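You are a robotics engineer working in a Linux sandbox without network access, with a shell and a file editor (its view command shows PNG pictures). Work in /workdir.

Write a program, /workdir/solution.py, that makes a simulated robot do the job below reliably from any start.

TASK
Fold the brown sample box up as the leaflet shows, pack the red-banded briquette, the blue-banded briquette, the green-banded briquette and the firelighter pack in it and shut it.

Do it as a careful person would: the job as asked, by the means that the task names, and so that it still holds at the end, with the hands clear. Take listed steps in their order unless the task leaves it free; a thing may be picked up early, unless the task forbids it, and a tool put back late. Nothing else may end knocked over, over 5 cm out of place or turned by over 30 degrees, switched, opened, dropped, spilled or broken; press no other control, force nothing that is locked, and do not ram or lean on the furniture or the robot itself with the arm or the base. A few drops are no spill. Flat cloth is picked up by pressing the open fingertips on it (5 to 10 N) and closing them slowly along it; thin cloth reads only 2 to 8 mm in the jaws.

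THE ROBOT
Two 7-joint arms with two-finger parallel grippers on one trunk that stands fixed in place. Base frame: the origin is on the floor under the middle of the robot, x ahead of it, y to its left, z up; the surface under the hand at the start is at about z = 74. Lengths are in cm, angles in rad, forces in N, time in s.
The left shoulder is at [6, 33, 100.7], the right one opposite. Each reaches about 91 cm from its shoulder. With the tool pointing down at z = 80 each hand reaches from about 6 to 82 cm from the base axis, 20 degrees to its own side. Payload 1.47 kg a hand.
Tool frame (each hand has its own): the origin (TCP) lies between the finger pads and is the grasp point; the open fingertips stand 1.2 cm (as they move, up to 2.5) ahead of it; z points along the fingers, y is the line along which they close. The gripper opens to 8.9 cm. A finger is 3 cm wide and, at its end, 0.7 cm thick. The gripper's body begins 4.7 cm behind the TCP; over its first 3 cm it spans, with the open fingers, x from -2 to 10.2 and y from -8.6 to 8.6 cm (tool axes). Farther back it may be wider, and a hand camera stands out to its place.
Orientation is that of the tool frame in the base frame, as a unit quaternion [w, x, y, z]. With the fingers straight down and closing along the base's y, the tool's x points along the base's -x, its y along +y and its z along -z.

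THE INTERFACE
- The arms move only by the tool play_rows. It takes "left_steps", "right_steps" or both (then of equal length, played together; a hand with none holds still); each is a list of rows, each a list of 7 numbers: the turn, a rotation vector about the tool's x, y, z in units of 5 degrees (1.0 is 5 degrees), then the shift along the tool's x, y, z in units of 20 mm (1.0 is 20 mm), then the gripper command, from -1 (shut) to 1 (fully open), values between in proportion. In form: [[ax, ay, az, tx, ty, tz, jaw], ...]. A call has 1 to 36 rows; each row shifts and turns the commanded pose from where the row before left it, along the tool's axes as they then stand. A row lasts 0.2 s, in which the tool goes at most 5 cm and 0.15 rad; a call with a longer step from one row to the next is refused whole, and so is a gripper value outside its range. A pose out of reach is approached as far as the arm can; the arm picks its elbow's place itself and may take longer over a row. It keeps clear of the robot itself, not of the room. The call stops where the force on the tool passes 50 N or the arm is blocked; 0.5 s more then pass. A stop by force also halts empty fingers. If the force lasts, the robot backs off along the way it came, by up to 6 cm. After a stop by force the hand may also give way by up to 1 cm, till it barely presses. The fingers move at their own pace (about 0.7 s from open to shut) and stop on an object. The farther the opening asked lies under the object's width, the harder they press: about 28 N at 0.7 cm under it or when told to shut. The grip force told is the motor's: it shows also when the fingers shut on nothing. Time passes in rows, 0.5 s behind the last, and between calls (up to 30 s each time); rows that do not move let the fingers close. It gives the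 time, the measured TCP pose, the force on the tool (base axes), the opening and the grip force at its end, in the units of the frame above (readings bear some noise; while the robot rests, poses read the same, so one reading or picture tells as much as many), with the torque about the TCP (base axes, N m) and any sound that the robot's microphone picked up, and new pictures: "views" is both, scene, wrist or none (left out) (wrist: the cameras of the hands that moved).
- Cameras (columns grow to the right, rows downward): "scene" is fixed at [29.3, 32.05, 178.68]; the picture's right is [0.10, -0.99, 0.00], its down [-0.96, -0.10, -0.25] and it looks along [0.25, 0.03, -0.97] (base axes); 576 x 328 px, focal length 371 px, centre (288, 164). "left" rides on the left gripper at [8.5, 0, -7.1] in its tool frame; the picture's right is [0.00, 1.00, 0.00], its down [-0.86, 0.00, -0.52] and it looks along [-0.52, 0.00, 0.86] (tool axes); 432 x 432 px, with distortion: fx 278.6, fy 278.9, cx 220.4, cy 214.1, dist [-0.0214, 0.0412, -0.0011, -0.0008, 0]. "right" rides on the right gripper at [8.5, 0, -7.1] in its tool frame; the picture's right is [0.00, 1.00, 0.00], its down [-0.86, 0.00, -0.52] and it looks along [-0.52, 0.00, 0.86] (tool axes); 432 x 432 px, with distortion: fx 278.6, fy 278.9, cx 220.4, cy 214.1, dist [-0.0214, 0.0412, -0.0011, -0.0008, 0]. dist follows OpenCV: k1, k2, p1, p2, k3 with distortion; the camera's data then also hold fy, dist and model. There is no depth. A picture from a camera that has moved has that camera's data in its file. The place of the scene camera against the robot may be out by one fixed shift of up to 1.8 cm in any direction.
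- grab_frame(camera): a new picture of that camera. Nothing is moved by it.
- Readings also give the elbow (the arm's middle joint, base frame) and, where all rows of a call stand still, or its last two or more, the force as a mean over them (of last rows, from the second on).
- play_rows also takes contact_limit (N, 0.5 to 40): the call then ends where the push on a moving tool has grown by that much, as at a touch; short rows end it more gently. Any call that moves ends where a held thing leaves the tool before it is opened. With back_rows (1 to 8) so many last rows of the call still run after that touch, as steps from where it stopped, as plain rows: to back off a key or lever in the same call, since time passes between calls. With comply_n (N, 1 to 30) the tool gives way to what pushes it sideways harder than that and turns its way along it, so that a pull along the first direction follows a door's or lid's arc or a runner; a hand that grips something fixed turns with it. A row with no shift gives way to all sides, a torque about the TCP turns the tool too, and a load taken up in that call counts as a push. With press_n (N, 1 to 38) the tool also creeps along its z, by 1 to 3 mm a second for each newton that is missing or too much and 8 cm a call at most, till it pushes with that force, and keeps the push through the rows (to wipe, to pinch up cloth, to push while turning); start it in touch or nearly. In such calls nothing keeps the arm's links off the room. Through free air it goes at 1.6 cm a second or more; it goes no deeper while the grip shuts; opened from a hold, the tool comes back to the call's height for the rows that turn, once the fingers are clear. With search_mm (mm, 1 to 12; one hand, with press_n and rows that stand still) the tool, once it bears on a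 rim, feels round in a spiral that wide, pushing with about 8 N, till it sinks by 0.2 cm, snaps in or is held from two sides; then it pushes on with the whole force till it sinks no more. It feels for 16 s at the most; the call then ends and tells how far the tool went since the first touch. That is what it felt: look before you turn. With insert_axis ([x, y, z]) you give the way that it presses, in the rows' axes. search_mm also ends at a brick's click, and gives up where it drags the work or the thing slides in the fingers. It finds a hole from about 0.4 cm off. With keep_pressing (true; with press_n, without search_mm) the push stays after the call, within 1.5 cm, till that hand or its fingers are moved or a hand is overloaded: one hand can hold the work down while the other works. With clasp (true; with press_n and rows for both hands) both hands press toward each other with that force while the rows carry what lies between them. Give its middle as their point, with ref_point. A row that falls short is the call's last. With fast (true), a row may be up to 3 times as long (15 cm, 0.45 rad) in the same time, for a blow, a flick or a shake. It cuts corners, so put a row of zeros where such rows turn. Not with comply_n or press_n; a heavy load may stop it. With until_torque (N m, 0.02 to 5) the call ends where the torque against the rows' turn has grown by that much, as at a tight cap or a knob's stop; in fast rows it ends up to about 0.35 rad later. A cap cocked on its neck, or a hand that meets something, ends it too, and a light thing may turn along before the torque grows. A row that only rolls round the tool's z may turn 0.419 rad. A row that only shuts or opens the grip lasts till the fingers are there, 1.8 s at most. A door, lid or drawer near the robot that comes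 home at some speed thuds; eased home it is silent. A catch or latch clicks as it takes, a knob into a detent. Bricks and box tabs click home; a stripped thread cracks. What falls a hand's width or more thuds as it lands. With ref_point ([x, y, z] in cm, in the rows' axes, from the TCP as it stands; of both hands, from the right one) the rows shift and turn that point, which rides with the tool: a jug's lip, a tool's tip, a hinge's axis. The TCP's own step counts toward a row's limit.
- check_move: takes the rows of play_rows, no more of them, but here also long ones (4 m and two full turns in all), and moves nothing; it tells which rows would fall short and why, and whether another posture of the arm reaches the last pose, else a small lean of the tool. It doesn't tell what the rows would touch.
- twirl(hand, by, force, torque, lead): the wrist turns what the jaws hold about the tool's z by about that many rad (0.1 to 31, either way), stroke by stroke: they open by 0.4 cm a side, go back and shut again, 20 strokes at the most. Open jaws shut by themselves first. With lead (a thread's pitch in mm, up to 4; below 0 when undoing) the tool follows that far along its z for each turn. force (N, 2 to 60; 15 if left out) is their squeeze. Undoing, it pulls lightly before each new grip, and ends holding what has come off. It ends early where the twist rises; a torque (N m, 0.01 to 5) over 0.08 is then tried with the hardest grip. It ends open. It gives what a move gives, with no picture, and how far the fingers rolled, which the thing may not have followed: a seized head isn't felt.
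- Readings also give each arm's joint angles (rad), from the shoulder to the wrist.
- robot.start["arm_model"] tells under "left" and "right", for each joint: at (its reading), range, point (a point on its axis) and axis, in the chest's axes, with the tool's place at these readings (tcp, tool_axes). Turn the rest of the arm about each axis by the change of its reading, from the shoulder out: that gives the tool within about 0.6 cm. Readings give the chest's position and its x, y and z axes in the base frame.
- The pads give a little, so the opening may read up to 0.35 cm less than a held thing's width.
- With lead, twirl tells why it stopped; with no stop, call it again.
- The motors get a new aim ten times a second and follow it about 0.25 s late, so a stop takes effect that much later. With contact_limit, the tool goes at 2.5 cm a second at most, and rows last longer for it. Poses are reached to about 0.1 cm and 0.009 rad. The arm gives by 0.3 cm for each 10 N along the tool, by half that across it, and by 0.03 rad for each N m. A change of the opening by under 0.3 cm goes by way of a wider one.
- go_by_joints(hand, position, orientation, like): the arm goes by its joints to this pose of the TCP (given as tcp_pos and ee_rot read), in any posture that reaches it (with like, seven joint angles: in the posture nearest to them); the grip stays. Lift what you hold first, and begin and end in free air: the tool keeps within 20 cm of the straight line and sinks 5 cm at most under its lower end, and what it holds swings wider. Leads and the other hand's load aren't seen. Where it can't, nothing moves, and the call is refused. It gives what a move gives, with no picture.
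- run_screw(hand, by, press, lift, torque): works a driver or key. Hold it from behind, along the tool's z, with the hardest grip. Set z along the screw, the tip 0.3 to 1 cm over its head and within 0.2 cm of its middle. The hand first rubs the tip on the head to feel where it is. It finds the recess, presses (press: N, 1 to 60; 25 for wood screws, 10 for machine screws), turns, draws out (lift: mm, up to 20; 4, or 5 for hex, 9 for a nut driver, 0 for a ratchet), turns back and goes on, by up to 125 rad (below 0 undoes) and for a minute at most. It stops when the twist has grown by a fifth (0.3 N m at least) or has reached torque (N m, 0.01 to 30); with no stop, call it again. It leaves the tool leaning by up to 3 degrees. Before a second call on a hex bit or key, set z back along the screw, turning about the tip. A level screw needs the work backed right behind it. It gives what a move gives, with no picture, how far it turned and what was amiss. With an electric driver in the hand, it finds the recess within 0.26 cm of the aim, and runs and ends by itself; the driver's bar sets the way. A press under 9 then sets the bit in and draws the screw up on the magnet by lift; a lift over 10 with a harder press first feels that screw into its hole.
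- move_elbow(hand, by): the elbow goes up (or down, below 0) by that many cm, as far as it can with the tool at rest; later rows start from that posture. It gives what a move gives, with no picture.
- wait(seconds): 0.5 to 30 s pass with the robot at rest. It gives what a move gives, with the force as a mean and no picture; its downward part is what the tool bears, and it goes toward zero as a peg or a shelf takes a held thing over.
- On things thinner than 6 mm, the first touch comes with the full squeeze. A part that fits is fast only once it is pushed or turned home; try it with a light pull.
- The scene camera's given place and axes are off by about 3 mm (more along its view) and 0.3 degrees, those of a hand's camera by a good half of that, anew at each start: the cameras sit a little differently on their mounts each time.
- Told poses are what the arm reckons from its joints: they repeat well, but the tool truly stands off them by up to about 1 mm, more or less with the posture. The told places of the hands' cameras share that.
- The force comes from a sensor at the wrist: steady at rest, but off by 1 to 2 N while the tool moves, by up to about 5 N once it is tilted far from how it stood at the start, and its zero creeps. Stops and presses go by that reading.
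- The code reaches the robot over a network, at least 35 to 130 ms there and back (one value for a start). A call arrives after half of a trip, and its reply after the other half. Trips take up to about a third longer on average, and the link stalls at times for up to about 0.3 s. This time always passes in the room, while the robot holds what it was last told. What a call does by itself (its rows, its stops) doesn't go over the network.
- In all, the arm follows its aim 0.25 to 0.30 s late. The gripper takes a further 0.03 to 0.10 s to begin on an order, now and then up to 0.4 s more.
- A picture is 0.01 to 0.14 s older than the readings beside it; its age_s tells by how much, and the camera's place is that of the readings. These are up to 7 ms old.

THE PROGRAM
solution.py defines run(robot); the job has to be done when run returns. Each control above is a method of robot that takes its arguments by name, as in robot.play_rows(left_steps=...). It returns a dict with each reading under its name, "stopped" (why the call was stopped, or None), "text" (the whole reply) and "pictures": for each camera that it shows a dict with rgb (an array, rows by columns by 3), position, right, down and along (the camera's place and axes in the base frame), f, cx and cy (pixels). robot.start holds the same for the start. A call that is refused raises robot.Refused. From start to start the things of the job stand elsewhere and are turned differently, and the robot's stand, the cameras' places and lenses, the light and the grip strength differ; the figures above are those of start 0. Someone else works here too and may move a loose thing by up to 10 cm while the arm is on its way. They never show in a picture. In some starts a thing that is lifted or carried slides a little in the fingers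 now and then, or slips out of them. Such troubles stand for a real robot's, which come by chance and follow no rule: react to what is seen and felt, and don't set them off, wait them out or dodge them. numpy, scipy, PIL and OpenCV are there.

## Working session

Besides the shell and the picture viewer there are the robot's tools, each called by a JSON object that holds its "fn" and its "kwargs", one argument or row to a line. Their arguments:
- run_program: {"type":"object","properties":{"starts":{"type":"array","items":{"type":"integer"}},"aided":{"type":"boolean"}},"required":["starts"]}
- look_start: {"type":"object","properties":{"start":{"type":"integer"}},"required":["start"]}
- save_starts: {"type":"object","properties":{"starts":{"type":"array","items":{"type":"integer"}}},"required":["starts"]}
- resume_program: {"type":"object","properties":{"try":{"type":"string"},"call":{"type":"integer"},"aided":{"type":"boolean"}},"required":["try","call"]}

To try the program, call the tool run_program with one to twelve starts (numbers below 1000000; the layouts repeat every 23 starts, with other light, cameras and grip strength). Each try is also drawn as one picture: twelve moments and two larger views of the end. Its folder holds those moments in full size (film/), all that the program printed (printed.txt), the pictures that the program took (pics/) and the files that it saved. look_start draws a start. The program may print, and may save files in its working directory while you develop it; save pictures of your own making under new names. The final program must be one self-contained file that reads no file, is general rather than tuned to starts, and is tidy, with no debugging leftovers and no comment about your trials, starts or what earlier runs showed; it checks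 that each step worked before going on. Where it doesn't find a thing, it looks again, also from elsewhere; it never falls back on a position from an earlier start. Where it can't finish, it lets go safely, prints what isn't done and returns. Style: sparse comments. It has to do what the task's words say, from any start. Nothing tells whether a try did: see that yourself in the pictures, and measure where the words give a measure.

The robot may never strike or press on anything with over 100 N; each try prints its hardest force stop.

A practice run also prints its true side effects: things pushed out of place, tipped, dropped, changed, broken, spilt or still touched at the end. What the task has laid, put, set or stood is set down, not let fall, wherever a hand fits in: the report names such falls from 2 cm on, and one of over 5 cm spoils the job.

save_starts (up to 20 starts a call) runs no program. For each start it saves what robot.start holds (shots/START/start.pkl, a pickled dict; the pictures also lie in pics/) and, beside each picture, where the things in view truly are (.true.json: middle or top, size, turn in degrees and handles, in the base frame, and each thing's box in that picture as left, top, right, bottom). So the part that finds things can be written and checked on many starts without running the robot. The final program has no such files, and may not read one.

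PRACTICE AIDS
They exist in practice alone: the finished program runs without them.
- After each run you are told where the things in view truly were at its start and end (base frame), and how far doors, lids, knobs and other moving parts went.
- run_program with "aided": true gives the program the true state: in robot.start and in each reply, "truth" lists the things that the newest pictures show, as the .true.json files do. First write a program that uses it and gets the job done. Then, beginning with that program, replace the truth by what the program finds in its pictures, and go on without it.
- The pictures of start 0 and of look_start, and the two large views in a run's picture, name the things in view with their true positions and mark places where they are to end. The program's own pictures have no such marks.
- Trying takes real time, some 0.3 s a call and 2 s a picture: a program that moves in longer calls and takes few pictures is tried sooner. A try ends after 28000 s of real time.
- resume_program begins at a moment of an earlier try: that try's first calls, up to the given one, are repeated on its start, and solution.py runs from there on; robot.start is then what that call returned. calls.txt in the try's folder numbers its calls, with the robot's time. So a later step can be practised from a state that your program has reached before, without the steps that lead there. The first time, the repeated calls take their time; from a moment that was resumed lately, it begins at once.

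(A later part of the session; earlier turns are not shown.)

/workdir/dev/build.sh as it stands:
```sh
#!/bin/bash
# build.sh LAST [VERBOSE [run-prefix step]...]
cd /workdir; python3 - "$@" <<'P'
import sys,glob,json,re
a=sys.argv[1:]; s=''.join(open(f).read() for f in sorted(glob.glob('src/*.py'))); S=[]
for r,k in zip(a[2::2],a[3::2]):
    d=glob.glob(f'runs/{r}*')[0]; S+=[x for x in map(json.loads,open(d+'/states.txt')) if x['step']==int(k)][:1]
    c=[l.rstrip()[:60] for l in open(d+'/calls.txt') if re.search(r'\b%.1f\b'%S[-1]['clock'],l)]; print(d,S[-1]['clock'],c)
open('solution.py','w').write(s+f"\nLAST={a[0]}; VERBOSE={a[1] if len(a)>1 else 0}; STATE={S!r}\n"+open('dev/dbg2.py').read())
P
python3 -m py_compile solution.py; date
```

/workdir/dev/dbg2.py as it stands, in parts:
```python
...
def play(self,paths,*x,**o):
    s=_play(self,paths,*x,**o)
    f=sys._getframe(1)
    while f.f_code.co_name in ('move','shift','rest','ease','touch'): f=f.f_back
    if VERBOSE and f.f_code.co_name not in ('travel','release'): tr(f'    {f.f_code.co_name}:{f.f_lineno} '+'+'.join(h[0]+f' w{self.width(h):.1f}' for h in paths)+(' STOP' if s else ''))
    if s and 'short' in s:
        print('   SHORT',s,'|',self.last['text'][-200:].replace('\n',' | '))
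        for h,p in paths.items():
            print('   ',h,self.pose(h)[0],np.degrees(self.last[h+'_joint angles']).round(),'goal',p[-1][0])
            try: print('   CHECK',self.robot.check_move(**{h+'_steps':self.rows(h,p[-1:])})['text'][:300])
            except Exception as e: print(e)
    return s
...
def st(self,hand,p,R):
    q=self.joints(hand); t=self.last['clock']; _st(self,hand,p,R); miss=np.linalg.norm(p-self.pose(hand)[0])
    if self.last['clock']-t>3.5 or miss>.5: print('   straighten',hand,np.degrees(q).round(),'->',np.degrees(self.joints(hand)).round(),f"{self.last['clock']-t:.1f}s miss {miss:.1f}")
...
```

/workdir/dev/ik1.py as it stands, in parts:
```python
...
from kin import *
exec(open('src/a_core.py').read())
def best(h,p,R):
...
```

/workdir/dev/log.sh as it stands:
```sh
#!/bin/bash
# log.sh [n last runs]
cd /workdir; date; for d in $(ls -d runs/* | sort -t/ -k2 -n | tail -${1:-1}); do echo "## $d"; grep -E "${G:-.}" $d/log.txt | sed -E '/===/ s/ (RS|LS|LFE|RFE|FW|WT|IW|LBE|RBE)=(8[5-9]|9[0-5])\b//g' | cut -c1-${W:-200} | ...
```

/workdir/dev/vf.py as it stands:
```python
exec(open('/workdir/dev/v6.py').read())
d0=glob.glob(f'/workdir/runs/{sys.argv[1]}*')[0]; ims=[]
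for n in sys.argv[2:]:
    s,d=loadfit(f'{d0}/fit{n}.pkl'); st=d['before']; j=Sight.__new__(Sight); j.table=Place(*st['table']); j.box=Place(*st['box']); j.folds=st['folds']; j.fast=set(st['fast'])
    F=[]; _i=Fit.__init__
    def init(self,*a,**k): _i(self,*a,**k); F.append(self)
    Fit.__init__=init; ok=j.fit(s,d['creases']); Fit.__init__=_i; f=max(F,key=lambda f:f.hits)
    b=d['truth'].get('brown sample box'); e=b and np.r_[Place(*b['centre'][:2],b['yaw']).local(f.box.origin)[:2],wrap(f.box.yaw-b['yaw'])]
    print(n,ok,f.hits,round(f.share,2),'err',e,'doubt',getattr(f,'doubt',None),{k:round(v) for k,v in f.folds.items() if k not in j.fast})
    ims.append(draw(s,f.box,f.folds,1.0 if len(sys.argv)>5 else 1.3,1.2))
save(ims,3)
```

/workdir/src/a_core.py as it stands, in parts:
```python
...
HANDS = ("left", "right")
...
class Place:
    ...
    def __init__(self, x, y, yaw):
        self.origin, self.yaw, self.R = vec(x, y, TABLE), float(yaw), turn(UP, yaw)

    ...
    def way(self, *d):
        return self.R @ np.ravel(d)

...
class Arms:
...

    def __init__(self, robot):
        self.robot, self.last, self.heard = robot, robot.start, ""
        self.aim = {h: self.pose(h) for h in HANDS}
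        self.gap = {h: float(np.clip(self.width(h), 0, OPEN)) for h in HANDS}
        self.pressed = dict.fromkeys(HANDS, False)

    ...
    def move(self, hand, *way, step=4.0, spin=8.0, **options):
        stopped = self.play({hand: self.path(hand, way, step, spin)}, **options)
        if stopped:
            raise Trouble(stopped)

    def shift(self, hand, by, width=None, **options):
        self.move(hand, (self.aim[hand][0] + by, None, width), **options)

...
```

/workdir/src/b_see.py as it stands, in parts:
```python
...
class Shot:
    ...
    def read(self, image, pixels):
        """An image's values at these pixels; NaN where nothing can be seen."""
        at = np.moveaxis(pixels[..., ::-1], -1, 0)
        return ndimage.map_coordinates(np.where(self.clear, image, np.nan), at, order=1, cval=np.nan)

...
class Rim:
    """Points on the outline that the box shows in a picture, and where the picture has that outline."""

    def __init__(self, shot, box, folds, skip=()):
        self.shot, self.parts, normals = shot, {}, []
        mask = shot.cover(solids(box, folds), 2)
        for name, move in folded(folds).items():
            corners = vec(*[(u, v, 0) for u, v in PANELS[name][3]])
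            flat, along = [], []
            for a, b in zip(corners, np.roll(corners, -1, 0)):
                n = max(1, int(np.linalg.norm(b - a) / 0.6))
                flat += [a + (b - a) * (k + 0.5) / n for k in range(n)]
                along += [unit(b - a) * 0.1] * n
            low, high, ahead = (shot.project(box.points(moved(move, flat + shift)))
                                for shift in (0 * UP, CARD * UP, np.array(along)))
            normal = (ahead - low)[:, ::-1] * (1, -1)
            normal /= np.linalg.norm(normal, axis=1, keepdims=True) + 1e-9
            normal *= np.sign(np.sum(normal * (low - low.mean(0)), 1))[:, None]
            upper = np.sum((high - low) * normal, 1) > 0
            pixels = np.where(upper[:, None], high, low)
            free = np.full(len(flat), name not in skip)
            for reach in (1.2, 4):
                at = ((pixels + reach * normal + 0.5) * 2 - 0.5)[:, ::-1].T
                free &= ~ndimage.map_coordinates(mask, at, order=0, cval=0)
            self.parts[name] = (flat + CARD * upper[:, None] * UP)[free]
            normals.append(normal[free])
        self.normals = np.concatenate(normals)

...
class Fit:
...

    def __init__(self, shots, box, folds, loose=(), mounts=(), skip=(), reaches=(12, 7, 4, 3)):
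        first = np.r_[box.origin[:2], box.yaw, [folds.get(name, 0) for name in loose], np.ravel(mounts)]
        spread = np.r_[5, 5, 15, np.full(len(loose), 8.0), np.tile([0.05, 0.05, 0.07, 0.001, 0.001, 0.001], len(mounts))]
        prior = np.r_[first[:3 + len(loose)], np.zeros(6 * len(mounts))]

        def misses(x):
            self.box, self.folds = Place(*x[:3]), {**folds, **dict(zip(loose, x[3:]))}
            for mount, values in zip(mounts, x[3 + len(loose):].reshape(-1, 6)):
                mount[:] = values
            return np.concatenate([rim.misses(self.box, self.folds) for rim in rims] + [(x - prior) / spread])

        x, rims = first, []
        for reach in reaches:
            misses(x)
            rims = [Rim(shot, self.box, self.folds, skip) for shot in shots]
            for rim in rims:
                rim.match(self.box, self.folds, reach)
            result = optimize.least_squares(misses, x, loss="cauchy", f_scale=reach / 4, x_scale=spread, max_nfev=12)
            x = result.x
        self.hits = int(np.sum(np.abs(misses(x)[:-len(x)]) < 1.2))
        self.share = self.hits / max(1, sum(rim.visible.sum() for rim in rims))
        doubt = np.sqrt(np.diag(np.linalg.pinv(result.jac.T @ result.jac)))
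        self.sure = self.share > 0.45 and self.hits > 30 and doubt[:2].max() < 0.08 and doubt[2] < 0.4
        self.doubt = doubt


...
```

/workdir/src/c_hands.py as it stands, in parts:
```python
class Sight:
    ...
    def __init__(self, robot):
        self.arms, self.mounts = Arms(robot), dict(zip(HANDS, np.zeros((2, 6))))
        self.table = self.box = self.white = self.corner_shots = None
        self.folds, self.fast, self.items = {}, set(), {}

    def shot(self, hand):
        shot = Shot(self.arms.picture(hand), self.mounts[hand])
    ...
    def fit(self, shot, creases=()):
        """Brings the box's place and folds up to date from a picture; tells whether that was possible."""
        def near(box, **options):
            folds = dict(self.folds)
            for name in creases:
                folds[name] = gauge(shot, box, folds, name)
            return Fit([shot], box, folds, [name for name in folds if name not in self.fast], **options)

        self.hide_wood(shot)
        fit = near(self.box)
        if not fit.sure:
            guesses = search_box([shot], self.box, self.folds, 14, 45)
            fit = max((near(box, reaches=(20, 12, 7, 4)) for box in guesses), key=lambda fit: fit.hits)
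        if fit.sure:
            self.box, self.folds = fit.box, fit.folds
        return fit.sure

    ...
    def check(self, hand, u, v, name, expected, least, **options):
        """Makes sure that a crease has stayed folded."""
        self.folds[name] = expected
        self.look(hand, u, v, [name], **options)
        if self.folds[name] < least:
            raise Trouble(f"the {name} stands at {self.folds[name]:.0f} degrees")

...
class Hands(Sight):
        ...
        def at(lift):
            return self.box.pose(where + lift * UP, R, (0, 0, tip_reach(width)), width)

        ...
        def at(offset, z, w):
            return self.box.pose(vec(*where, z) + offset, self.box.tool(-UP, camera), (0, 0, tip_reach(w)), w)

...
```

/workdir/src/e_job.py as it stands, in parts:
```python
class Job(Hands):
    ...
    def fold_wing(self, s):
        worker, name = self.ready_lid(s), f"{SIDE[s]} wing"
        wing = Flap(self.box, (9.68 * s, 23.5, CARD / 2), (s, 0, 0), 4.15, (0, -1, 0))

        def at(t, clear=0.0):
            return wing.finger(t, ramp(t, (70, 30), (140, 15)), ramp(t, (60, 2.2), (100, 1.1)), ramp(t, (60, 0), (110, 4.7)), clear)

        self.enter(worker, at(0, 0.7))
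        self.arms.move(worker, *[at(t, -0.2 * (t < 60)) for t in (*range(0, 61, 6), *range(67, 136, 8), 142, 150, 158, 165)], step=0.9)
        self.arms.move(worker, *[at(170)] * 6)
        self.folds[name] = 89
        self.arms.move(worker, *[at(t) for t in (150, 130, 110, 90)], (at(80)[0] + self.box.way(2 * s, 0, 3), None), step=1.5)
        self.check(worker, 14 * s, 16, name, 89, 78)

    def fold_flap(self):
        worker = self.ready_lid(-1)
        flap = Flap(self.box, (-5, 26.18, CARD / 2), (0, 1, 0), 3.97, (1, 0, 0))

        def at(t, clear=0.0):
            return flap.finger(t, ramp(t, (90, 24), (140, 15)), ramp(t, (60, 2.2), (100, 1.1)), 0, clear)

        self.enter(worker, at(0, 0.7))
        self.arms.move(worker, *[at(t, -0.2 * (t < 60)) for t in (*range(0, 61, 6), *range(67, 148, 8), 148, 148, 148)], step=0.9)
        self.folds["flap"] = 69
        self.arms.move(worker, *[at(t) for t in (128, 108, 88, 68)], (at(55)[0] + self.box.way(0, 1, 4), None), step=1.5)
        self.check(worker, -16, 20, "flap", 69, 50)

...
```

```bash
cd /workdir; sed -n '/=== 15 /,$p' runs/046_start0/log.txt | cut -c1-170 | head -60; echo; grep -E '===|Trouble|SHORT|UNSURE' runs/047_start12/log.txt | cut -c1-150
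```

```text
624s === 15 the left wing box(60.4,14.5,89 tilt2) RS=89 LS=89 RFE=90 LFE=90 RBE=92 LBE=94 FW=90 WT=83 IW=96 RW=91 rF[-4  3 21]
626s     go:255 r w0.0 box(60.4,14.5,89) BW=4
630s     go:255 r w0.0 box(60.4,14.5,89)
633s     go:255 l w0.0 box(60.4,14.5,89)
636s     hold_lid:1149 l w0.0 box(60.4,14.5,89)
639s     hold_lid:1152 l w0.0 box(60.3,14.5,89 tilt4) lF[ 4  8 24]
640s     go:255 r w0.0 box(60.3,14.5,89 tilt4) lF[ 3  7 21]
642s   fit#3 OK [21.3 18.4] 89.2 err [0.16 0.39 0.23] 54 0.74 RW=83/91 
644s     go:255 r w0.0 box(60.4,14.5,89 tilt4) lF[ 3  8 23]
647s     enter:957 r w0.0 box(60.4,14.5,89 tilt4) lF[ 3  7 21]
654s     fold_wing:1175 r w0.0 box(60.7,14.8,90 tilt4) LW=163 lF[ 3  4 22] rF[-2 -1  2]
656s     fold_wing:1176 r w0.0 box(60.7,14.8,90 tilt4) LW=168 lF[ 2  4 22] rF[-1 -1  2]
658s     fold_wing:1178 r w0.0 box(60.7,14.8,90 tilt4) LW=91 lF[ 2  4 22]
660s     go:255 r w0.0 box(60.8,14.8,90 tilt4) lF[ 2  4 22]
662s     go:255 r w0.0 box(60.8,14.8,90 tilt4) lF[ 2  4 22]
664s   fit#4 OK [21.8 18.7] 90.4 err [0.15 0.37 0.43] 61 0.85 RW=83/91 LW=83/91 
664s === 16 the flap box(60.8,14.8,90 tilt4) RS=89 LS=89 RFE=90 LFE=90 RBE=92 LBE=94 FW=90 WT=83 IW=96 BW=4 LW=91 RW=91 lF[ 2  3 22]
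665s     go:255 r w0.0 box(60.8,14.8,90 tilt4) lF[ 2  4 22]
666s   fit#5 OK [21.8 18.7] 90.5 err [0.16 0.44 0.5 ] 73 0.83 RW=83/91 LW=88/91 
670s     go:255 r w0.0 box(60.8,14.8,90 tilt4) lF[ 2  3 22]
674s     enter:957 r w0.0 box(60.8,14.8,90 tilt4) lF[ 2  3 22]
679s     fold_flap:1189 r w0.0 box(60.9,14.9,90 tilt4) FLAP=139 lF[ 1  2 23] rF[-1  2  2]
682s     fold_flap:1191 r w0.0 box(60.9,14.9,90 tilt5) FLAP=59 lF[ 1  2 22]
683s     go:255 r w0.0 box(60.9,14.9,90 tilt5) lF[ 1  2 23]
684s     go:255 r w0.0 STOP box(60.9,14.9,90 tilt5) lF[ 1  2 22]
   SHORT the right hand fell 14.1 cm short | 0.4 cm and 0.035 rad) | right joints allow a turn about the tool's z of: [0.0, -3.142] | chest position: [-0.03, -0.03, 100.7
    right [31.11  8.3  92.59] [ 60.  -0.   6. 128. -26.  46.   4.] goal [40.5  -1.22 97.  ]
   CHECK right hand would fall short: row 1 (row 1: the arm would meet the other arm; short by 14.0 cm and 1.414 rad; another posture of the arm reaches the last pose)
   straighten right [ 60.  -0.   6. 128. -26.  46.   4.] -> [ 60.  -0.   6. 128. -26.  46.   4.] 0.0s miss 14.1
   SHORT the right hand fell 14.1 cm short | 1.3 cm and 0.122 rad) | right joints allow a turn about the tool's z of: [0.0, -3.142] | chest position: [-0.04, -0.03, 100.7
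    right [31.08  8.31 92.57] [ 60.  -0.   6. 128. -26.  46.   4.] goal [40.5  -1.22 97.  ]
   CHECK right hand would fall short: row 1 (row 1: the arm would meet the other arm; short by 14.1 cm and 1.414 rad; another posture of the arm reaches the last pose)
Trouble: the right hand fell 14.1 cm short
688s     go:255 r w0.0 box(60.9,14.9,90 tilt5) lF[ 1  1 20]
690s     go:255 l w0.0 box(60.9,14.9,90)
694s     go:255 l w0.0 box(60.9,14.9,90)
697s     go:255 l w0.0 box(60.9,14.9,90)
698s   fit#6 OK [22.4 18.7] 90.6 err [ 0.06 -0.08  0.59] 110 0.85 BW=6/6 RW=92/91 LW=93/91 FLAP=65/59 
700s     go:255 r w0.0 box(60.9,14.9,90)
701s     go:255 l w0.0 box(60.9,14.9,90)
702s   fit#7 OK [22.3 18.7] 90.6 err [ 0.07 -0.03  0.6 ] 110 0.82 BW=6/6 RW=93/91 LW=92/91 FLAP=65/59 
706s     go:255 l w4.0 box(60.9,14.9,90)
710s     pinch:758 l w4.0 box(60.9,14.9,90)
712s     pinch:759 l w1.6 box(60.9,14.9,90)
714s     bear_down:736 l w1.6 STOP box(60.9,14.9,90)
716s     bear_down:739 l w0.9 box(61.2,14.8,90) lF[ 1  3 13]
718s     carry:775 l w0.9 box(60.3,14.6,90) BW=7 lF[ 0 -3 10]
720s     carry:776 l w0.9 box(60.3,14.6,90) lF[ 0 -2 11]
722s     go:255 r w0.0 box(60.3,14.6,90) lF[ 0 -2 12]
723s   fit#8 UNSURE [21.7 18.4] 90.5 err [0.08 0.04 0.55] 99 0.78 BW=8/7 RW=96/91 LW=89/91 FLAP=55/59 3.0s
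727s     go:255 r w0.0 box(60.3,14.6,90) lF[ 1 -1 13]
728s   fit#9 UNSURE [21.4 18.4] 90.5 err [0.09 0.26 0.46] 110 0.87 BW=8/7 RW=94/91 LW=95/91 FLAP=62/59 
732s     go:255 r w0.0 box(60.3,14.6,90) lF[ 0 -1 12]
733s   fit#10 UNSURE [21.5 18.4] 91.2 err [0.03 0.2  1.21] 133 0.76 BW=13/7 RW=100/91 LW=93/91 FLAP=40/59 1.8s
Trouble: the box was not found
736s     go:255 r w0.0 box(60.3,14.6,90) lF[ 1  0 13]
742s     go:255 l w3.5 box(60.1,14.6,90)
746s     go:255 l w3.5 box(60.1,14.6,90)
748s     go:255 l w3.5 box(60.1,14.6,90)
749s   fit#11 OK [21.5 18.4] 90.0 err [ 0.08 -0.05 -0.04] 94 0.99 BW=8/8 RW=93/91 LW=93/91 FLAP=64/59 

210s === 5 the left back ear box(38.3,20.1,-91) RS=89 LS=90 RFE=-40 RBE=-40 LBE=-41 rF[ 3  0 14]
261s === 6 the left front ear box(47.4,14.0,-90) RS=90 LS=83 RFE=-40 LFE=-41 RBE=-40 LBE=80 rF[ 2 -2 11]
282s === 7 the right back ear box(47.5,14.0,-90) RS=90 LS=83 RFE=-40 LFE=77 RBE=-40 LBE=80 rF[ 2 -1 13]
328s === 8 the right front ear box(47.7,14.1,-90) RS=82 LS=90 RFE=-40 LFE=77 RBE=78 LBE=80 lF[-1 -3 14]
349s === 9 the front wall box(47.7,14.1,-90) RS=82 LS=90 RFE=80 LFE=77 RBE=78 LBE=80 lF[-1 -2 11]
392s === 10 the tabs box(47.8,14.0,-90) RS=90 LS=90 RFE=90 LFE=90 RBE=78 LBE=80 FW=90 WT=79 IW=100 lF[ 1 -1 12]
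408s === 11 squaring the right back ear box(47.8,14.1,-90) RS=90 LS=90 RFE=90 LFE=90 RBE=78 LBE=80 FW=90 WT=86 IW=93 lF[ 1 -1 13] rF[ 5 -4 17]
432s === 12 squaring the left back ear box(47.8,14.1,-90) RS=91 LS=90 RFE=90 LFE=90 RBE=92 LBE=80 FW=89 WT=86 IW=93 lF[ 1  0 10]
470s === 13 the back wall box(47.9,14.2,-90) RS=90 LS=90 RFE=90 LFE=90 RBE=92 LBE=93 FW=90 WT=87 IW=92 rF[ 3 -1 15]
527s === 14 the right wing box(55.2,19.4,90) RS=90 LS=90 RFE=90 LFE=90 RBE=92 LBE=93 FW=90 WT=87 IW=93 BW=32 LID=6 lF[ 1  0 14]
572s === 15 the left wing box(55.5,19.4,90 tilt2) RS=90 LS=90 RFE=90 LFE=90 RBE=92 LBE=93 FW=89 WT=87 IW=93 RW=91 rF[-4  3 22]
615s === 16 the flap box(55.7,19.6,91 tilt4) RS=90 LS=90 RFE=90 LFE=90 RBE=92 LBE=92 FW=89 WT=87 IW=93 BW=4 LW=90 RW=91 lF[ 1  5 22]
   SHORT the right hand fell 10.2 cm short | y 2.0 cm and 0.122 rad) | right joints allow a turn about the tool's z of: [2.618, 0.0] | chest position:
   SHORT the right hand fell 14.8 cm short | y 1.1 cm and 0.105 rad) | right joints allow a turn about the tool's z of: [0.0, -3.142] | chest position
641s   fit#26 UNSURE [22.1 18.8] 91.6 err [0.16 0.07 0.57] 62 0.93 RW=82/91 LW=78/90 FLAP=66/62 3.4s
647s   fit#27 UNSURE [22.2 18.8] 91.5 err [ 0.09 -0.03  0.46] 72 1.0 RW=82/91 LW=90/90 FLAP=64/62 3.4s
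653s   fit#28 UNSURE [22.1 18.8] 91.7 err [0.13 0.06 0.74] 91 0.92 RW=82/91 LW=89/90 FLAP=66/62 3.2s
Trouble: the box was not found
684s   fit#30 UNSURE [21.8 18.8] 91.7 err [0.17 0.31 0.71] 66 0.84 RW=93/91 LW=92/90 FLAP=72/62 2.2s
689s   fit#31 UNSURE [22.2 18.8] 91.6 err [ 0.1  -0.05  0.56] 72 0.97 RW=93/91 LW=93/90 FLAP=64/62 2.2s
694s   fit#32 UNSURE [19.6 18.8] 92.1 err [0.2  2.52 1.09] 108 0.83 RW=93/91 LW=129/90 FLAP=63/62 
Trouble: the box was not found
719s   fit#34 UNSURE [21.9 18.8] 91.7 err [0.16 0.25 0.66] 62 0.84 RW=92/91 LW=90/90 FLAP=71/62 
723s   fit#35 UNSURE [22.2 18.7] 91.5 err [ 0.07 -0.08  0.5 ] 70 0.97 RW=92/91 LW=92/90 FLAP=64/62 1.5s
728s   fit#36 UNSURE [22.2 18.9] 92.2 err [ 0.26 -0.06  1.18] 106 0.84 RW=93/91 LW=85/90 FLAP=69/62 
Trouble: the box was not found
773s   fit#39 UNSURE [21.8 18.7] 90.6 err [ 0.09 -0.02  0.61] 118 0.96 BW=8/8 RW=87/91 LW=89/90 FLAP=66/62 2.3s
799s   fit#41 UNSURE [20.2 18.8] 91.0 err [0.11 1.19 1.  ] 70 0.77 RW=92/91 LW=142/90 FLAP=54/62 1.7s
803s   fit#42 UNSURE [21.5 18.7] 90.7 err [ 0.15 -0.13  0.69] 76 0.99 RW=92/91 LW=95/90 FLAP=64/62 2.5s
808s   fit#43 UNSURE [19.5 18.9] 91.4 err [0.29 1.95 1.43] 105 0.8 RW=92/91 LW=130/90 FLAP=66/62 
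Trouble: the box was not found
808s === GAVE UP the box was not found box(55.2,19.6,90 tilt8) RS=90 LS=90 RFE=90 LFE=90 RBE=92 LBE=92 FW=89 WT=86 IW=93 BW=8 FLAP=62 LW=90 RW=91 lF[ 
```

```bash
cd /workdir && cat > dev/sub.py <<'E'
J='src/e_job.py'; H='src/c_hands.py'; A='src/a_core.py'; B='src/b_see.py'; D='dev/dbg2.py'
def sub(f,a,b):
    s=open(f).read(); assert s.count(a)==1,(f,s.count(a),a); open(f,'w').write(s.replace(a,b))
E
python3 - <<'E'
exec(open('dev/sub.py').read())
sub(B,'def __init__(self, shots, box, folds, loose=(), mounts=(), skip=(), reaches=(12, 7, 4, 3)):','def __init__(self, shots, box, folds, loose=(), mounts=(), held=False, reaches=(12, 7, 4, 3)):')
sub(B,'spread = np.r_[5, 5, 15, np.full(len(loose), 8.0), np.tile([0.05, 0.05, 0.07, 0.001, 0.001, 0.001], len(mounts))]',
 'spread = np.r_[(0.12, 0.12, 0.35) if held else (5, 5, 15), np.full(len(loose), 8.0),\n                       np.tile([0.05, 0.05, 0.07, 0.001, 0.001, 0.001], len(mounts))]')
sub(B,'Rim(shot, self.box, self.folds, skip)','Rim(shot, self.box, self.folds)')
sub(B,'def __init__(self, shot, box, folds, skip=()):','def __init__(self, shot, box, folds):')
sub(B,'free = np.full(len(flat), name not in skip)','free = np.ones(len(flat), bool)')
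sub(B,'doubt[:2].max() < 0.08 and doubt[2] < 0.4','doubt[:2].max() < 0.15 and doubt[2] < 0.4')
sub(H,'''        self.folds, self.fast, self.items = {}, set(), {}
''','''        self.folds, self.fast, self.items = {}, set(), {}
        self.holding, self.carried = dict.fromkeys(HANDS), None
''')
sub(H,'''    def __init__(self, robot):
        super().__init__(robot)
        self.holding, self.carried = dict.fromkeys(HANDS), None

''','')
sub(H,'fit = near(self.box)\n','fit = near(self.box, held=any(self.holding.values()))\n')
sub(J,'''        self.check(worker, 14 * s, 16, name, 89, 78)
''','''        self.check(worker, 14 * s, 16, name, 90, 75)
        self.folds[name] = 90
        self.fast.add(name)
''')
sub(J,'''*range(67, 148, 8), 148, 148, 148)], step=0.9)
        self.folds["flap"] = 69
        self.arms.move(worker, *[at(t) for t in (128, 108, 88, 68)], (at(55)[0] + self.box.way(0, 1, 4), None), step=1.5)
        self.check(worker, -16, 20, "flap", 69, 50)''','''*range(67, 148, 8), 153, 153, 153)], step=0.9)
        self.folds["flap"] = 66
        self.arms.move(worker, *[at(t) for t in (128, 108, 88, 68)], (at(55)[0] + self.box.way(0, 1, 4), None), step=1.5)
        self.arms.shift(worker, self.box.way(-14, 0, 0))
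        self.check(worker, -16, 18, "flap", 66, 50)''')
sub(D,"('travel','release')","('travel','release','go')")
sub('dev/vf.py',"j.fast=set(st['fast'])","j.fast=set(st['fast'])|set(os.environ.get('FAST','').split(',')); j.holding=st['holding']")
sub('dev/vf.py',"d0=glob","import os\nd0=glob")
E
python3 dev/vf.py 045_start0 3 4 10 11 21 31 32 33 34 35 36 | cut -c1-200;  FAST="left wing,right wing" python3 dev/vf.py 047 26 27 28 30 31 32 34 36 39 41 43| cut -c1-200; dev/build.sh 22 1 046_start0 16
```

```text
3 True 59 0.63 err [-0.058 -0.182  0.473] doubt [0.042 0.019 0.131] {}
4 True 76 0.75 err [-0.007 -0.22   0.843] doubt [0.089 0.023 0.18  0.925 1.794 0.825] {'right side': 86, 'right front ear': -39, 'right back ear': -38}
10 True 170 0.81 err [-0.09   0.161 -0.085] doubt [0.036 0.026 0.086 0.416 0.779 0.781 0.472 0.853 8.   ] {'right side': 89, 'right front ear': -39, 'right back ear': -41, 'left side': 82, 'left front
11 True 123 0.73 err [-0.047 -0.113 -0.131] doubt [0.042 0.03  0.114 0.435 2.355 0.775 0.488 0.896 0.805] {'right side': 89, 'right front ear': -38, 'right back ear': -40, 'left side': 83, 'left front
21 True 61 0.72 err [-0.033 -0.35   0.194] doubt [0.047 0.036 0.137 0.508 8.    8.974 1.309 3.414 8.   ] {'right side': 81, 'right front ear': 75, 'right back ear': 67, 'left side': 92, 'left front ea
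31 True 68 0.66 err [0.11  0.505 0.777] doubt [0.061 0.021 0.125] {}
32 True 64 0.93 err [0.149 0.452 0.137] doubt [0.08  0.028 0.159 0.306] {'back wall': 30}
33 True 70 0.97 err [ 0.136  0.216 -0.451] doubt [0.073 0.04  0.155 0.27 ] {'back wall': -1}
34 True 62 0.87 err [0.154 0.523 0.047] doubt [0.121 0.054 0.186 0.426 1.806] {'back wall': -2, 'right wing': 91}
35 True 66 0.89 err [ 0.09   0.031 -0.087] doubt [0.08  0.087 0.239 0.453 8.453] {'back wall': 0, 'right wing': 91}
36 True 112 0.94 err [0.068 0.536 0.115] doubt [0.132 0.034 0.153 0.469 2.391] {'back wall': -2, 'right wing': 86}
26 True 52 0.85 err [0.121 0.2   0.425] doubt [0.103 0.064 0.208 2.338] {'flap': 69}
27 True 71 1.0 err [ 0.051 -0.037  0.357] doubt [0.11  0.082 0.21  2.159] {'flap': 64}
28 True 92 0.92 err [0.115 0.142 0.686] doubt [0.141 0.043 0.163 3.391] {'flap': 68}
30 True 69 0.84 err [0.156 0.285 0.655] doubt [0.098 0.047 0.172 2.924] {'flap': 71}
31 True 75 0.97 err [0.066 0.049 0.465] doubt [0.145 0.073 0.238 3.127] {'flap': 66}
32 True 103 0.84 err [0.242 0.008 1.061] doubt [0.119 0.031 0.125 3.943] {'flap': 69}
34 True 65 0.82 err [0.15  0.22  0.628] doubt [0.088 0.047 0.167 2.76 ] {'flap': 70}
36 True 100 0.82 err [ 0.252 -0.03   1.156] doubt [0.101 0.032 0.13  3.737] {'flap': 70}
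39 True 117 0.95 err [ 0.087 -0.055  0.549] doubt [0.103 0.026 0.132 0.294 2.375] {'back wall': 8, 'flap': 64}
41 True 69 0.8 err [0.092 0.155 0.746] doubt [0.088 0.044 0.159 3.224] {'flap': 71}
43 True 96 0.77 err [ 0.34 -0.07  1.43] doubt [0.12  0.034 0.137 4.464] {'flap': 67}
runs/046_start0 663.6 ['364 663.6 s wait']
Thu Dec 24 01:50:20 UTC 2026
```

```bash
cd /workdir && python3 - <<'E'
exec(open('dev/sub.py').read())
sub(B,'self.hits > 30 and doubt[:2].max() < 0.15 and doubt[2] < 0.4','self.hits > 30 and (held or np.all(doubt[:3] < (0.15, 0.15, 0.4)))')
E
dev/build.sh 22 1 046_start0 16
```

```text
runs/046_start0 663.6 ['364 663.6 s wait']
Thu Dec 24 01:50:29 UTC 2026
```

{"fn": "resume_program", "kwargs": {
  "try": "046_start0",
  "call": 364,
  "aided": true
}}

```text
start 0: the program ran to its end; ended at 994 s after 206 calls; force stops 0; side effects: none; picture: runs/048_start0/film.png
truly, at the start (base frame, cm): brown sample box middle [54.4, 17.7, 74.1], turned -95.0 degrees; red-banded briquette middle [46.5, 36.4, 75.7], turned -24.0 degrees; brown sample box inside top [54.5, 17.6, 74.3], turned -95.0 degrees; blue-banded briquette middle [53.5, 46.6, 75.7], turned -35.0 degrees; green-banded briquette middle [66.3, 36.1, 75.7], turned -9.0 degrees; firelighter pack middle [70.2, 46.2, 75.3], turned -40.0 degrees; brown sample box right front ear middle [43.3, 6.0, 74.1], turned to -0.0 degrees (shut 90.0, open 0.0); brown sample box right side middle [53.2, 5.1, 74.1], turned to 0.0 degrees (shut 90.0, open 0.0); brown sample box front wall middle [44.5, 18.5, 74.1], turned to -0.0 degrees (shut 90.0, open 0.0); brown sample box wall top middle [41.7, 18.8, 74.1], turned to -0.0 degrees (shut 90.0, open 0.0); brown sample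 box inner wall middle [39.0, 19.0, 74.1], turned to -0.0 degrees (shut 90.0, open 0.0); brown sample box right back ear middle [63.0, 4.2, 74.1], turned to 0.0 degrees (shut 90.0, open 0.0); brown sample box back wall middle [64.2, 16.8, 74.1], turned to -0.0 degrees (shut 90.0, open 0.0); brown sample box left front ear middle [45.5, 31.1, 74.1], turned to -0.0 degrees (shut 90.0, open 0.0); brown sample box right lid wing middle [72.8, 4.4, 74.1], turned to 0.0 degrees (shut 90.0, open 0.0); brown sample box left side middle [55.5, 30.2, 74.1], turned to 0.0 degrees (shut 90.0, open 0.0)
truly, at the end (base frame, cm): brown sample box middle [49.3, 13.5, 74.1], turned 90.0 degrees; red-banded briquette middle [49.4, 5.4, 76.1], turned 1.0 degrees; brown sample box inside top [49.2, 13.5, 74.3], turned 90.0 degrees; blue-banded briquette middle [49.3, 9.3, 76.1], turned 1.0 degrees; green-banded briquette middle [49.1, 12.9, 76.0], turned 1.0 degrees; firelighter pack middle [49.8, 18.2, 75.6], turned 0.0 degrees; brown sample box left lid wing middle [32.7, 3.8, 82.2], turned to 91.1 degrees (shut 90.0, open 0.0); brown sample box left side middle [49.4, 3.3, 76.6], turned to 89.1 degrees (shut 90.0, open 0.0); folded green t-shirt middle [65.7, -21.9, 77.1], turned -89.0 degrees; brown sample box left back ear middle [42.5, 6.1, 76.6], turned to 94.0 degrees (shut 90.0, open 0.0); folded green t-shirt middle [66.0, -21.5, 75.0], turned -91.0 degrees; brown sample box right lid wing middle [32.6, 23.2, 82.2], turned to 90.7 degrees (shut 90.0, open 0.0); brown sample box right side middle [49.3, 23.7, 76.6], turned to 88.9 degrees (shut 90.0, open 0.0); brown sample box right back ear middle [42.3, 21.0, 76.6], turned to 92.2 degrees (shut 90.0, open 0.0); brown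 sample box lid middle [31.9, 13.5, 80.4], turned to -0.4 degrees (shut 90.0, open 0.0); brown sample box wall top middle [56.4, 13.6, 79.1], turned to 83.3 degrees (shut 90.0, open 0.0)
truly, parts that move: brown sample box right front ear turns from 90 (shut) to 0 (open) degrees: -0 at the start, -0 to -0 on the way, -0 at the end; brown sample box right side turns from 90 (shut) to 0 (open) degrees: 0 at the start, 0 to 89.1 on the way, 88.9 at the end; brown sample box front wall turns from 90 (shut) to 0 (open) degrees: -0 at the start, -0 to 90.4 on the way, 89.4 at the end; brown sample box wall top turns from 90 (shut) to 0 (open) degrees: -0 at the start, -0 to 83.6 on the way, 83.3 at the end; brown sample box inner wall turns from 90 (shut) to 0 (open) degrees: -0 at the start, -0 to 98 on the way, 95.8 at the end; brown sample box right back ear turns from 90 (shut) to 0 (open) degrees: 0 at the start, 0 to 92.3 on the way, 92.2 at the end; brown sample box back wall turns from 90 (shut) to 0 (open) degrees: -0 at the start, -0 to 32.8 on the way, 32.3 at the end; brown sample box left front ear turns from 90 (shut) to 0 (open) degrees: -0 at the start, -0 to -0 on the way, -0 at the end
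```

```bash
cd /workdir && T=130 W=160 dev/log.sh 1
```

```text
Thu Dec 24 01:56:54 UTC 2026
## runs/048_start0
664s === 16 the flap box(60.8,14.8,90 tilt4) IW=96 BW=4 LW=91 RW=91 lF[ 2  3 22]
666s   fit#1 OK [21.8 18.7] 90.5 err [0.15 0.42 0.47] 64 0.81 RW=83/91 LW=87/91 
673s     enter:955 r w0.0 box(60.8,14.8,90 tilt4) WT=83 lF[ 2  3 22]
679s     fold_flap:1189 r w0.0 box(60.9,14.9,90 tilt5) FLAP=140 lF[ 1  2 23] rF[-1  2  3]
681s     fold_flap:1191 r w0.0 box(60.9,14.9,90 tilt5) FLAP=59 lF[ 1  3 23]
683s     fold_flap:1192 r w0.0 box(60.9,14.9,90 tilt5) lF[ 2  3 22]
688s   fit#2 OK [21.8 18.8] 90.7 err [0.1  0.51 0.71] 67 0.89 RW=83/91 LW=78/91 FLAP=65/59 
688s === 17 raising the lid box(60.9,14.9,90 tilt5) WT=83 IW=96 BW=4 FLAP=59 LW=91 RW=91 lF[ 1  2 21]
696s   fit#3 OK [22.4 18.7] 90.6 err [ 0.06 -0.06  0.56] 95 0.72 RW=86/91 LW=86/91 FLAP=66/59 
706s     pinch:756 l w4.0 box(60.9,14.9,90) FW=90
707s     pinch:757 l w1.6 box(60.9,14.9,90)
709s     bear_down:734 l w1.6 STOP box(60.9,14.9,90)
711s     bear_down:737 l w0.9 box(61.0,14.8,90) lF[ 1  3 12]
714s     carry:773 l w0.9 box(49.8,13.6,90) BW=7 lF[ 2 -2 14]
716s     carry:774 l w0.9 box(49.7,13.5,90) lF[ 2 -3 13]
719s   fit#4 OK [10.8 17.4] 90.9 err [0.03 0.26 0.87] 118 0.94 BW=8/7 RW=93/91 LW=90/91 FLAP=64/59 
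725s     raise_back_wall:1129 l w0.9 box(49.4,13.7,90 tilt12) lF[0 1 6]
728s     raise_back_wall:1130 r w0.0 box(49.4,13.7,90 tilt12) lF[0 0 5]
729s     raise_back_wall:1131 l w0.9 box(49.4,13.6,90) BW=26 lF[ 3  1 13]
731s     raise_back_wall:1132 l w0.9 box(49.4,13.6,90) lF[ 1  1 15]
736s     raise_back_wall:1134 r w0.0 box(49.7,13.7,91) BW=33 lF[ 2 -2 15]
741s   fit#5 OK [10.8 17.5] 90.6 err [0.06 0.29 0.62] 76 0.96 BW=32/33 RW=93/91 LW=90/91 FLAP=60/59 
741s === 18 packing the red-banded briquette box(49.7,13.7,90) WT=84 IW=97 BW=33 FLAP=59 LW=91 RW=91 lF[ 2 -1 13]
753s   items red[-0.1  0.1  0. ] blu[-0.1  0.1 -3. ]
759s     pick:812 l w6.5 box(49.3,13.7,90)
761s     pick:813 l w3.5 box(49.3,13.7,90)
771s     put:834 l w3.5 box(49.3,13.7,90)
772s     put:835 l w3.5 box(49.3,13.7,90)
774s     put:836 l w3.5 STOP box(49.3,13.7,90)
775s     put:838 l w4.2 box(49.3,13.7,90)
777s     put:840 l w4.2 box(49.3,13.7,90)
780s   fit#6 OK [10.8 17.6] 90.4 err [ 0.1  -0.07  0.42] 88 0.92 BW=33/32 RW=93/91 LW=94/91 FLAP=60/59 
780s   items red[ 0.1 -0.   1. ]@[-6.5  0.1]
780s === 19 packing the blue-banded briquette box(49.3,13.7,90) WT=83 IW=96 BW=32 FLAP=59 LW=91 RW=91
786s   items blu[-0.2  0.1  1. ]
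792s     pick:812 l w6.5 box(49.3,13.7,90)
793s     pick:813 l w3.5 box(49.3,13.7,90)
802s     put:834 l w3.5 box(49.3,13.7,90)
804s     put:835 l w3.5 box(49.3,13.7,90)
806s     put:836 l w3.5 STOP box(49.3,13.5,90)
807s     put:838 l w4.2 box(49.3,13.5,90)
809s     put:840 l w4.2 box(49.3,13.5,90)
813s   fit#7 OK [10.8 17.4] 90.4 err [ 0.17 -0.13  0.4 ] 89 0.94 BW=32/32 RW=93/91 LW=95/91 FLAP=60/59 
813s   items red[-0.1  0.  14. ]@[-7.7 -0. ] blu[ 0. -0.  0.]@[-2.4  0.2]
813s === 20 packing the green-banded briquette box(49.3,13.5,90) WT=83 IW=96 BW=32 FLAP=59 LW=91 RW=91
818s   items gre[-0.1  0.2  1. ] fir[-0.4  0.2  0.2]
824s     pick:812 l w6.5 box(49.3,13.5,90)
825s     pick:813 l w3.5 box(49.3,13.5,90)
834s     put:834 l w3.5 box(49.3,13.5,90)
836s    MOVED blue-banded briquette [49.3, 11.2, 76.0] [49.3, 10.0, 76.0]
836s     put:835 l w3.5 STOP box(49.3,13.5,90)
Trouble: stopped in row 8 (left hand): the force on the tool changed by as much as was asked; the commanded pose now lies on the row's line, as far along as the
837s     withdraw:729 l w3.5 box(49.3,13.5,90)
838s     withdraw:730 l w3.5 box(49.3,13.5,90)
851s   fit#8 OK [10.8 17.4] 90.3 err [ 0.13 -0.07  0.29] 102 0.87 BW=31/32 RW=91/91 LW=90/91 FLAP=105/59 
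860s     put:834 l w3.5 box(49.3,13.5,90)
862s     put:835 l w3.5 box(49.3,13.5,90)
864s     put:836 l w3.5 STOP box(49.3,13.5,90)
865s     put:838 l w4.2 box(49.3,13.5,90)
867s     put:840 l w4.2 box(49.3,13.5,90)
871s   fit#9 OK [10.8 17.4] 90.3 err [ 0.16 -0.11  0.34] 60 0.65 BW=33/32 RW=93/91 LW=95/91 FLAP=74/59 
871s   items red[-0.1  0.2 12. ]@[-7.9 -0.1] blu[ 0.  0. -7.]@[-4.   0.1] gre[ 0.  -0.1  0. ]@[1.6 0.3]
871s === 21 packing the firelighter pack box(49.3,13.5,90) WT=83 IW=96 BW=32 FLAP=59 LW=91 RW=91
878s   items fir[-0.4  0.2  0.2]
884s     pick:812 l w6.5 box(49.3,13.5,90)
886s     pick:813 l w3.6 box(49.3,13.5,90)
895s     put:834 l w3.6 box(49.3,13.5,90)
897s    MOVED green-banded briquette [49.1, 15.1, 76.1] [49.1, 13.6, 76.0]
897s     put:835 l w3.6 STOP box(49.3,13.5,90)
Trouble: stopped in row 7 (left hand): the force on the tool changed by as much as was asked; the commanded pose now lies on the row's line, as far along as the
898s     withdraw:729 l w3.6 box(49.3,13.5,90)
900s     withdraw:730 l w3.6 box(49.3,13.5,90)
913s   fit#10 OK [10.8 17.4] 90.3 err [ 0.15 -0.09  0.32] 97 0.85 BW=42/32 RW=100/91 LW=101/91 FLAP=19/59 
923s     put:834 l w3.6 box(49.3,13.5,90)
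925s     put:835 l w3.6 STOP box(49.3,13.5,90)
Trouble: stopped in row 8 (left hand): the force on the tool changed by as much as was asked; the commanded pose now lies on the row's line, as far along as the
926s     withdraw:729 l w3.6 box(49.3,13.5,90)
928s     withdraw:730 l w3.6 box(49.3,13.5,90)
939s   fit#11 OK [10.8 17.4] 90.3 err [ 0.13 -0.08  0.3 ] 101 0.86 BW=43/32 RW=101/91 LW=101/91 FLAP=19/59 
948s     put:834 l w3.6 box(49.3,13.5,90)
951s     put:835 l w3.6 box(49.3,13.5,90)
952s     put:836 l w3.6 STOP box(49.3,13.5,90)
954s     put:838 l w4.2 box(49.3,13.5,90)
956s     put:840 l w4.2 box(49.3,13.5,90)
960s   fit#12 OK [10.8 17.4] 90.4 err [ 0.12 -0.12  0.38] 57 0.86 BW=33/32 RW=93/91 LW=95/91 FLAP=47/59 
960s   items red[-0.  -0.3 -9. ]@[-8.5  0.1] blu[-0.   0.1 11. ]@[-4.4  0.1] gre[ 0.  -0.1  9. ]@[-0.5  0.4]
Trouble: the firelighter pack is not seen in the box
972s   fit#13 OK [10.8 17.4] 90.3 err [ 0.12 -0.09  0.29] 161 0.96 BW=33/32 RW=92/91 LW=92/91 FLAP=61/59 
976s   items red[-0.1 -0.3 -9. ]@[-8.5  0.2] blu[ 0.1  0.1 11. ]@[-4.4  0.2] gre[ 0.1 -0.2  1. ]@[-0.5  0.4] fir[-0.3  0.1  0. ]@[ 4.7 -0.1]
980s   items blu[ 0.2  0.3 11. ]@[-4.6  0.2] gre[ 0.1 -0.1 11. ]@[-0.5  0.4] fir[-0.6  0.   0. ]@[4.6 0.2]
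986s     pick:812 l w4.4 STOP box(49.3,13.5,90)
Trouble: stopped in row 10 (left hand): the force on the tool changed by as much as was asked; the commanded pose now lies on the row's line, as far along as th
986s === GAVE UP stopped in row 10 (left hand): the force on the tool changed by as much as was asked; the commanded pose now lies on the row's line, as far alo
988s     withdraw:729 l w4.4 box(49.3,13.5,90)
989s     withdraw:730 l w4.4 box(49.3,13.5,90)
994s end box(49.3,13.5,90) RS=89 LS=89 RBE=92 LBE=94 FW=89 WT=83 IW=96 BW=32 FLAP=59 LW=91 RW=91
```

```bash
cd /workdir && python3 dev/vf.py 048 4 7 8 10 12 13 | cut -c1-150
```

```text
4 True 118 0.94 err [0.03  0.259 0.866] doubt [0.093 0.023 0.125 0.321 1.512 1.708 2.268] {'back wall': 8, 'right wing': 93, 'left wing': 90, 'flap': 
7 True 89 0.94 err [ 0.174 -0.131  0.4  ] doubt [0.053 0.032 0.127 0.274 1.339 1.756 1.382] {'back wall': 32, 'right wing': 93, 'left wing': 95, 'flap
8 True 102 0.87 err [ 0.132 -0.074  0.288] doubt [0.016 0.017 0.101 2.758 2.732 2.659 8.   ] {'back wall': 31, 'right wing': 91, 'left wing': 90, 'fla
10 True 97 0.85 err [ 0.146 -0.087  0.319] doubt [  0.019   0.02    0.12   14.595  12.395  12.639 426.182] {'back wall': 42, 'right wing': 100, 'left 
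12 True 57 0.86 err [ 0.12  -0.123  0.382] doubt [0.05  0.035 0.117 0.398 1.44  1.656 6.228] {'back wall': 33, 'right wing': 93, 'left wing': 95, 'fla
13 True 161 0.96 err [ 0.119 -0.088  0.295] doubt [0.019 0.018 0.08  0.345 0.92  0.709 0.834] {'back wall': 33, 'right wing': 92, 'left wing': 92, 'fl
```

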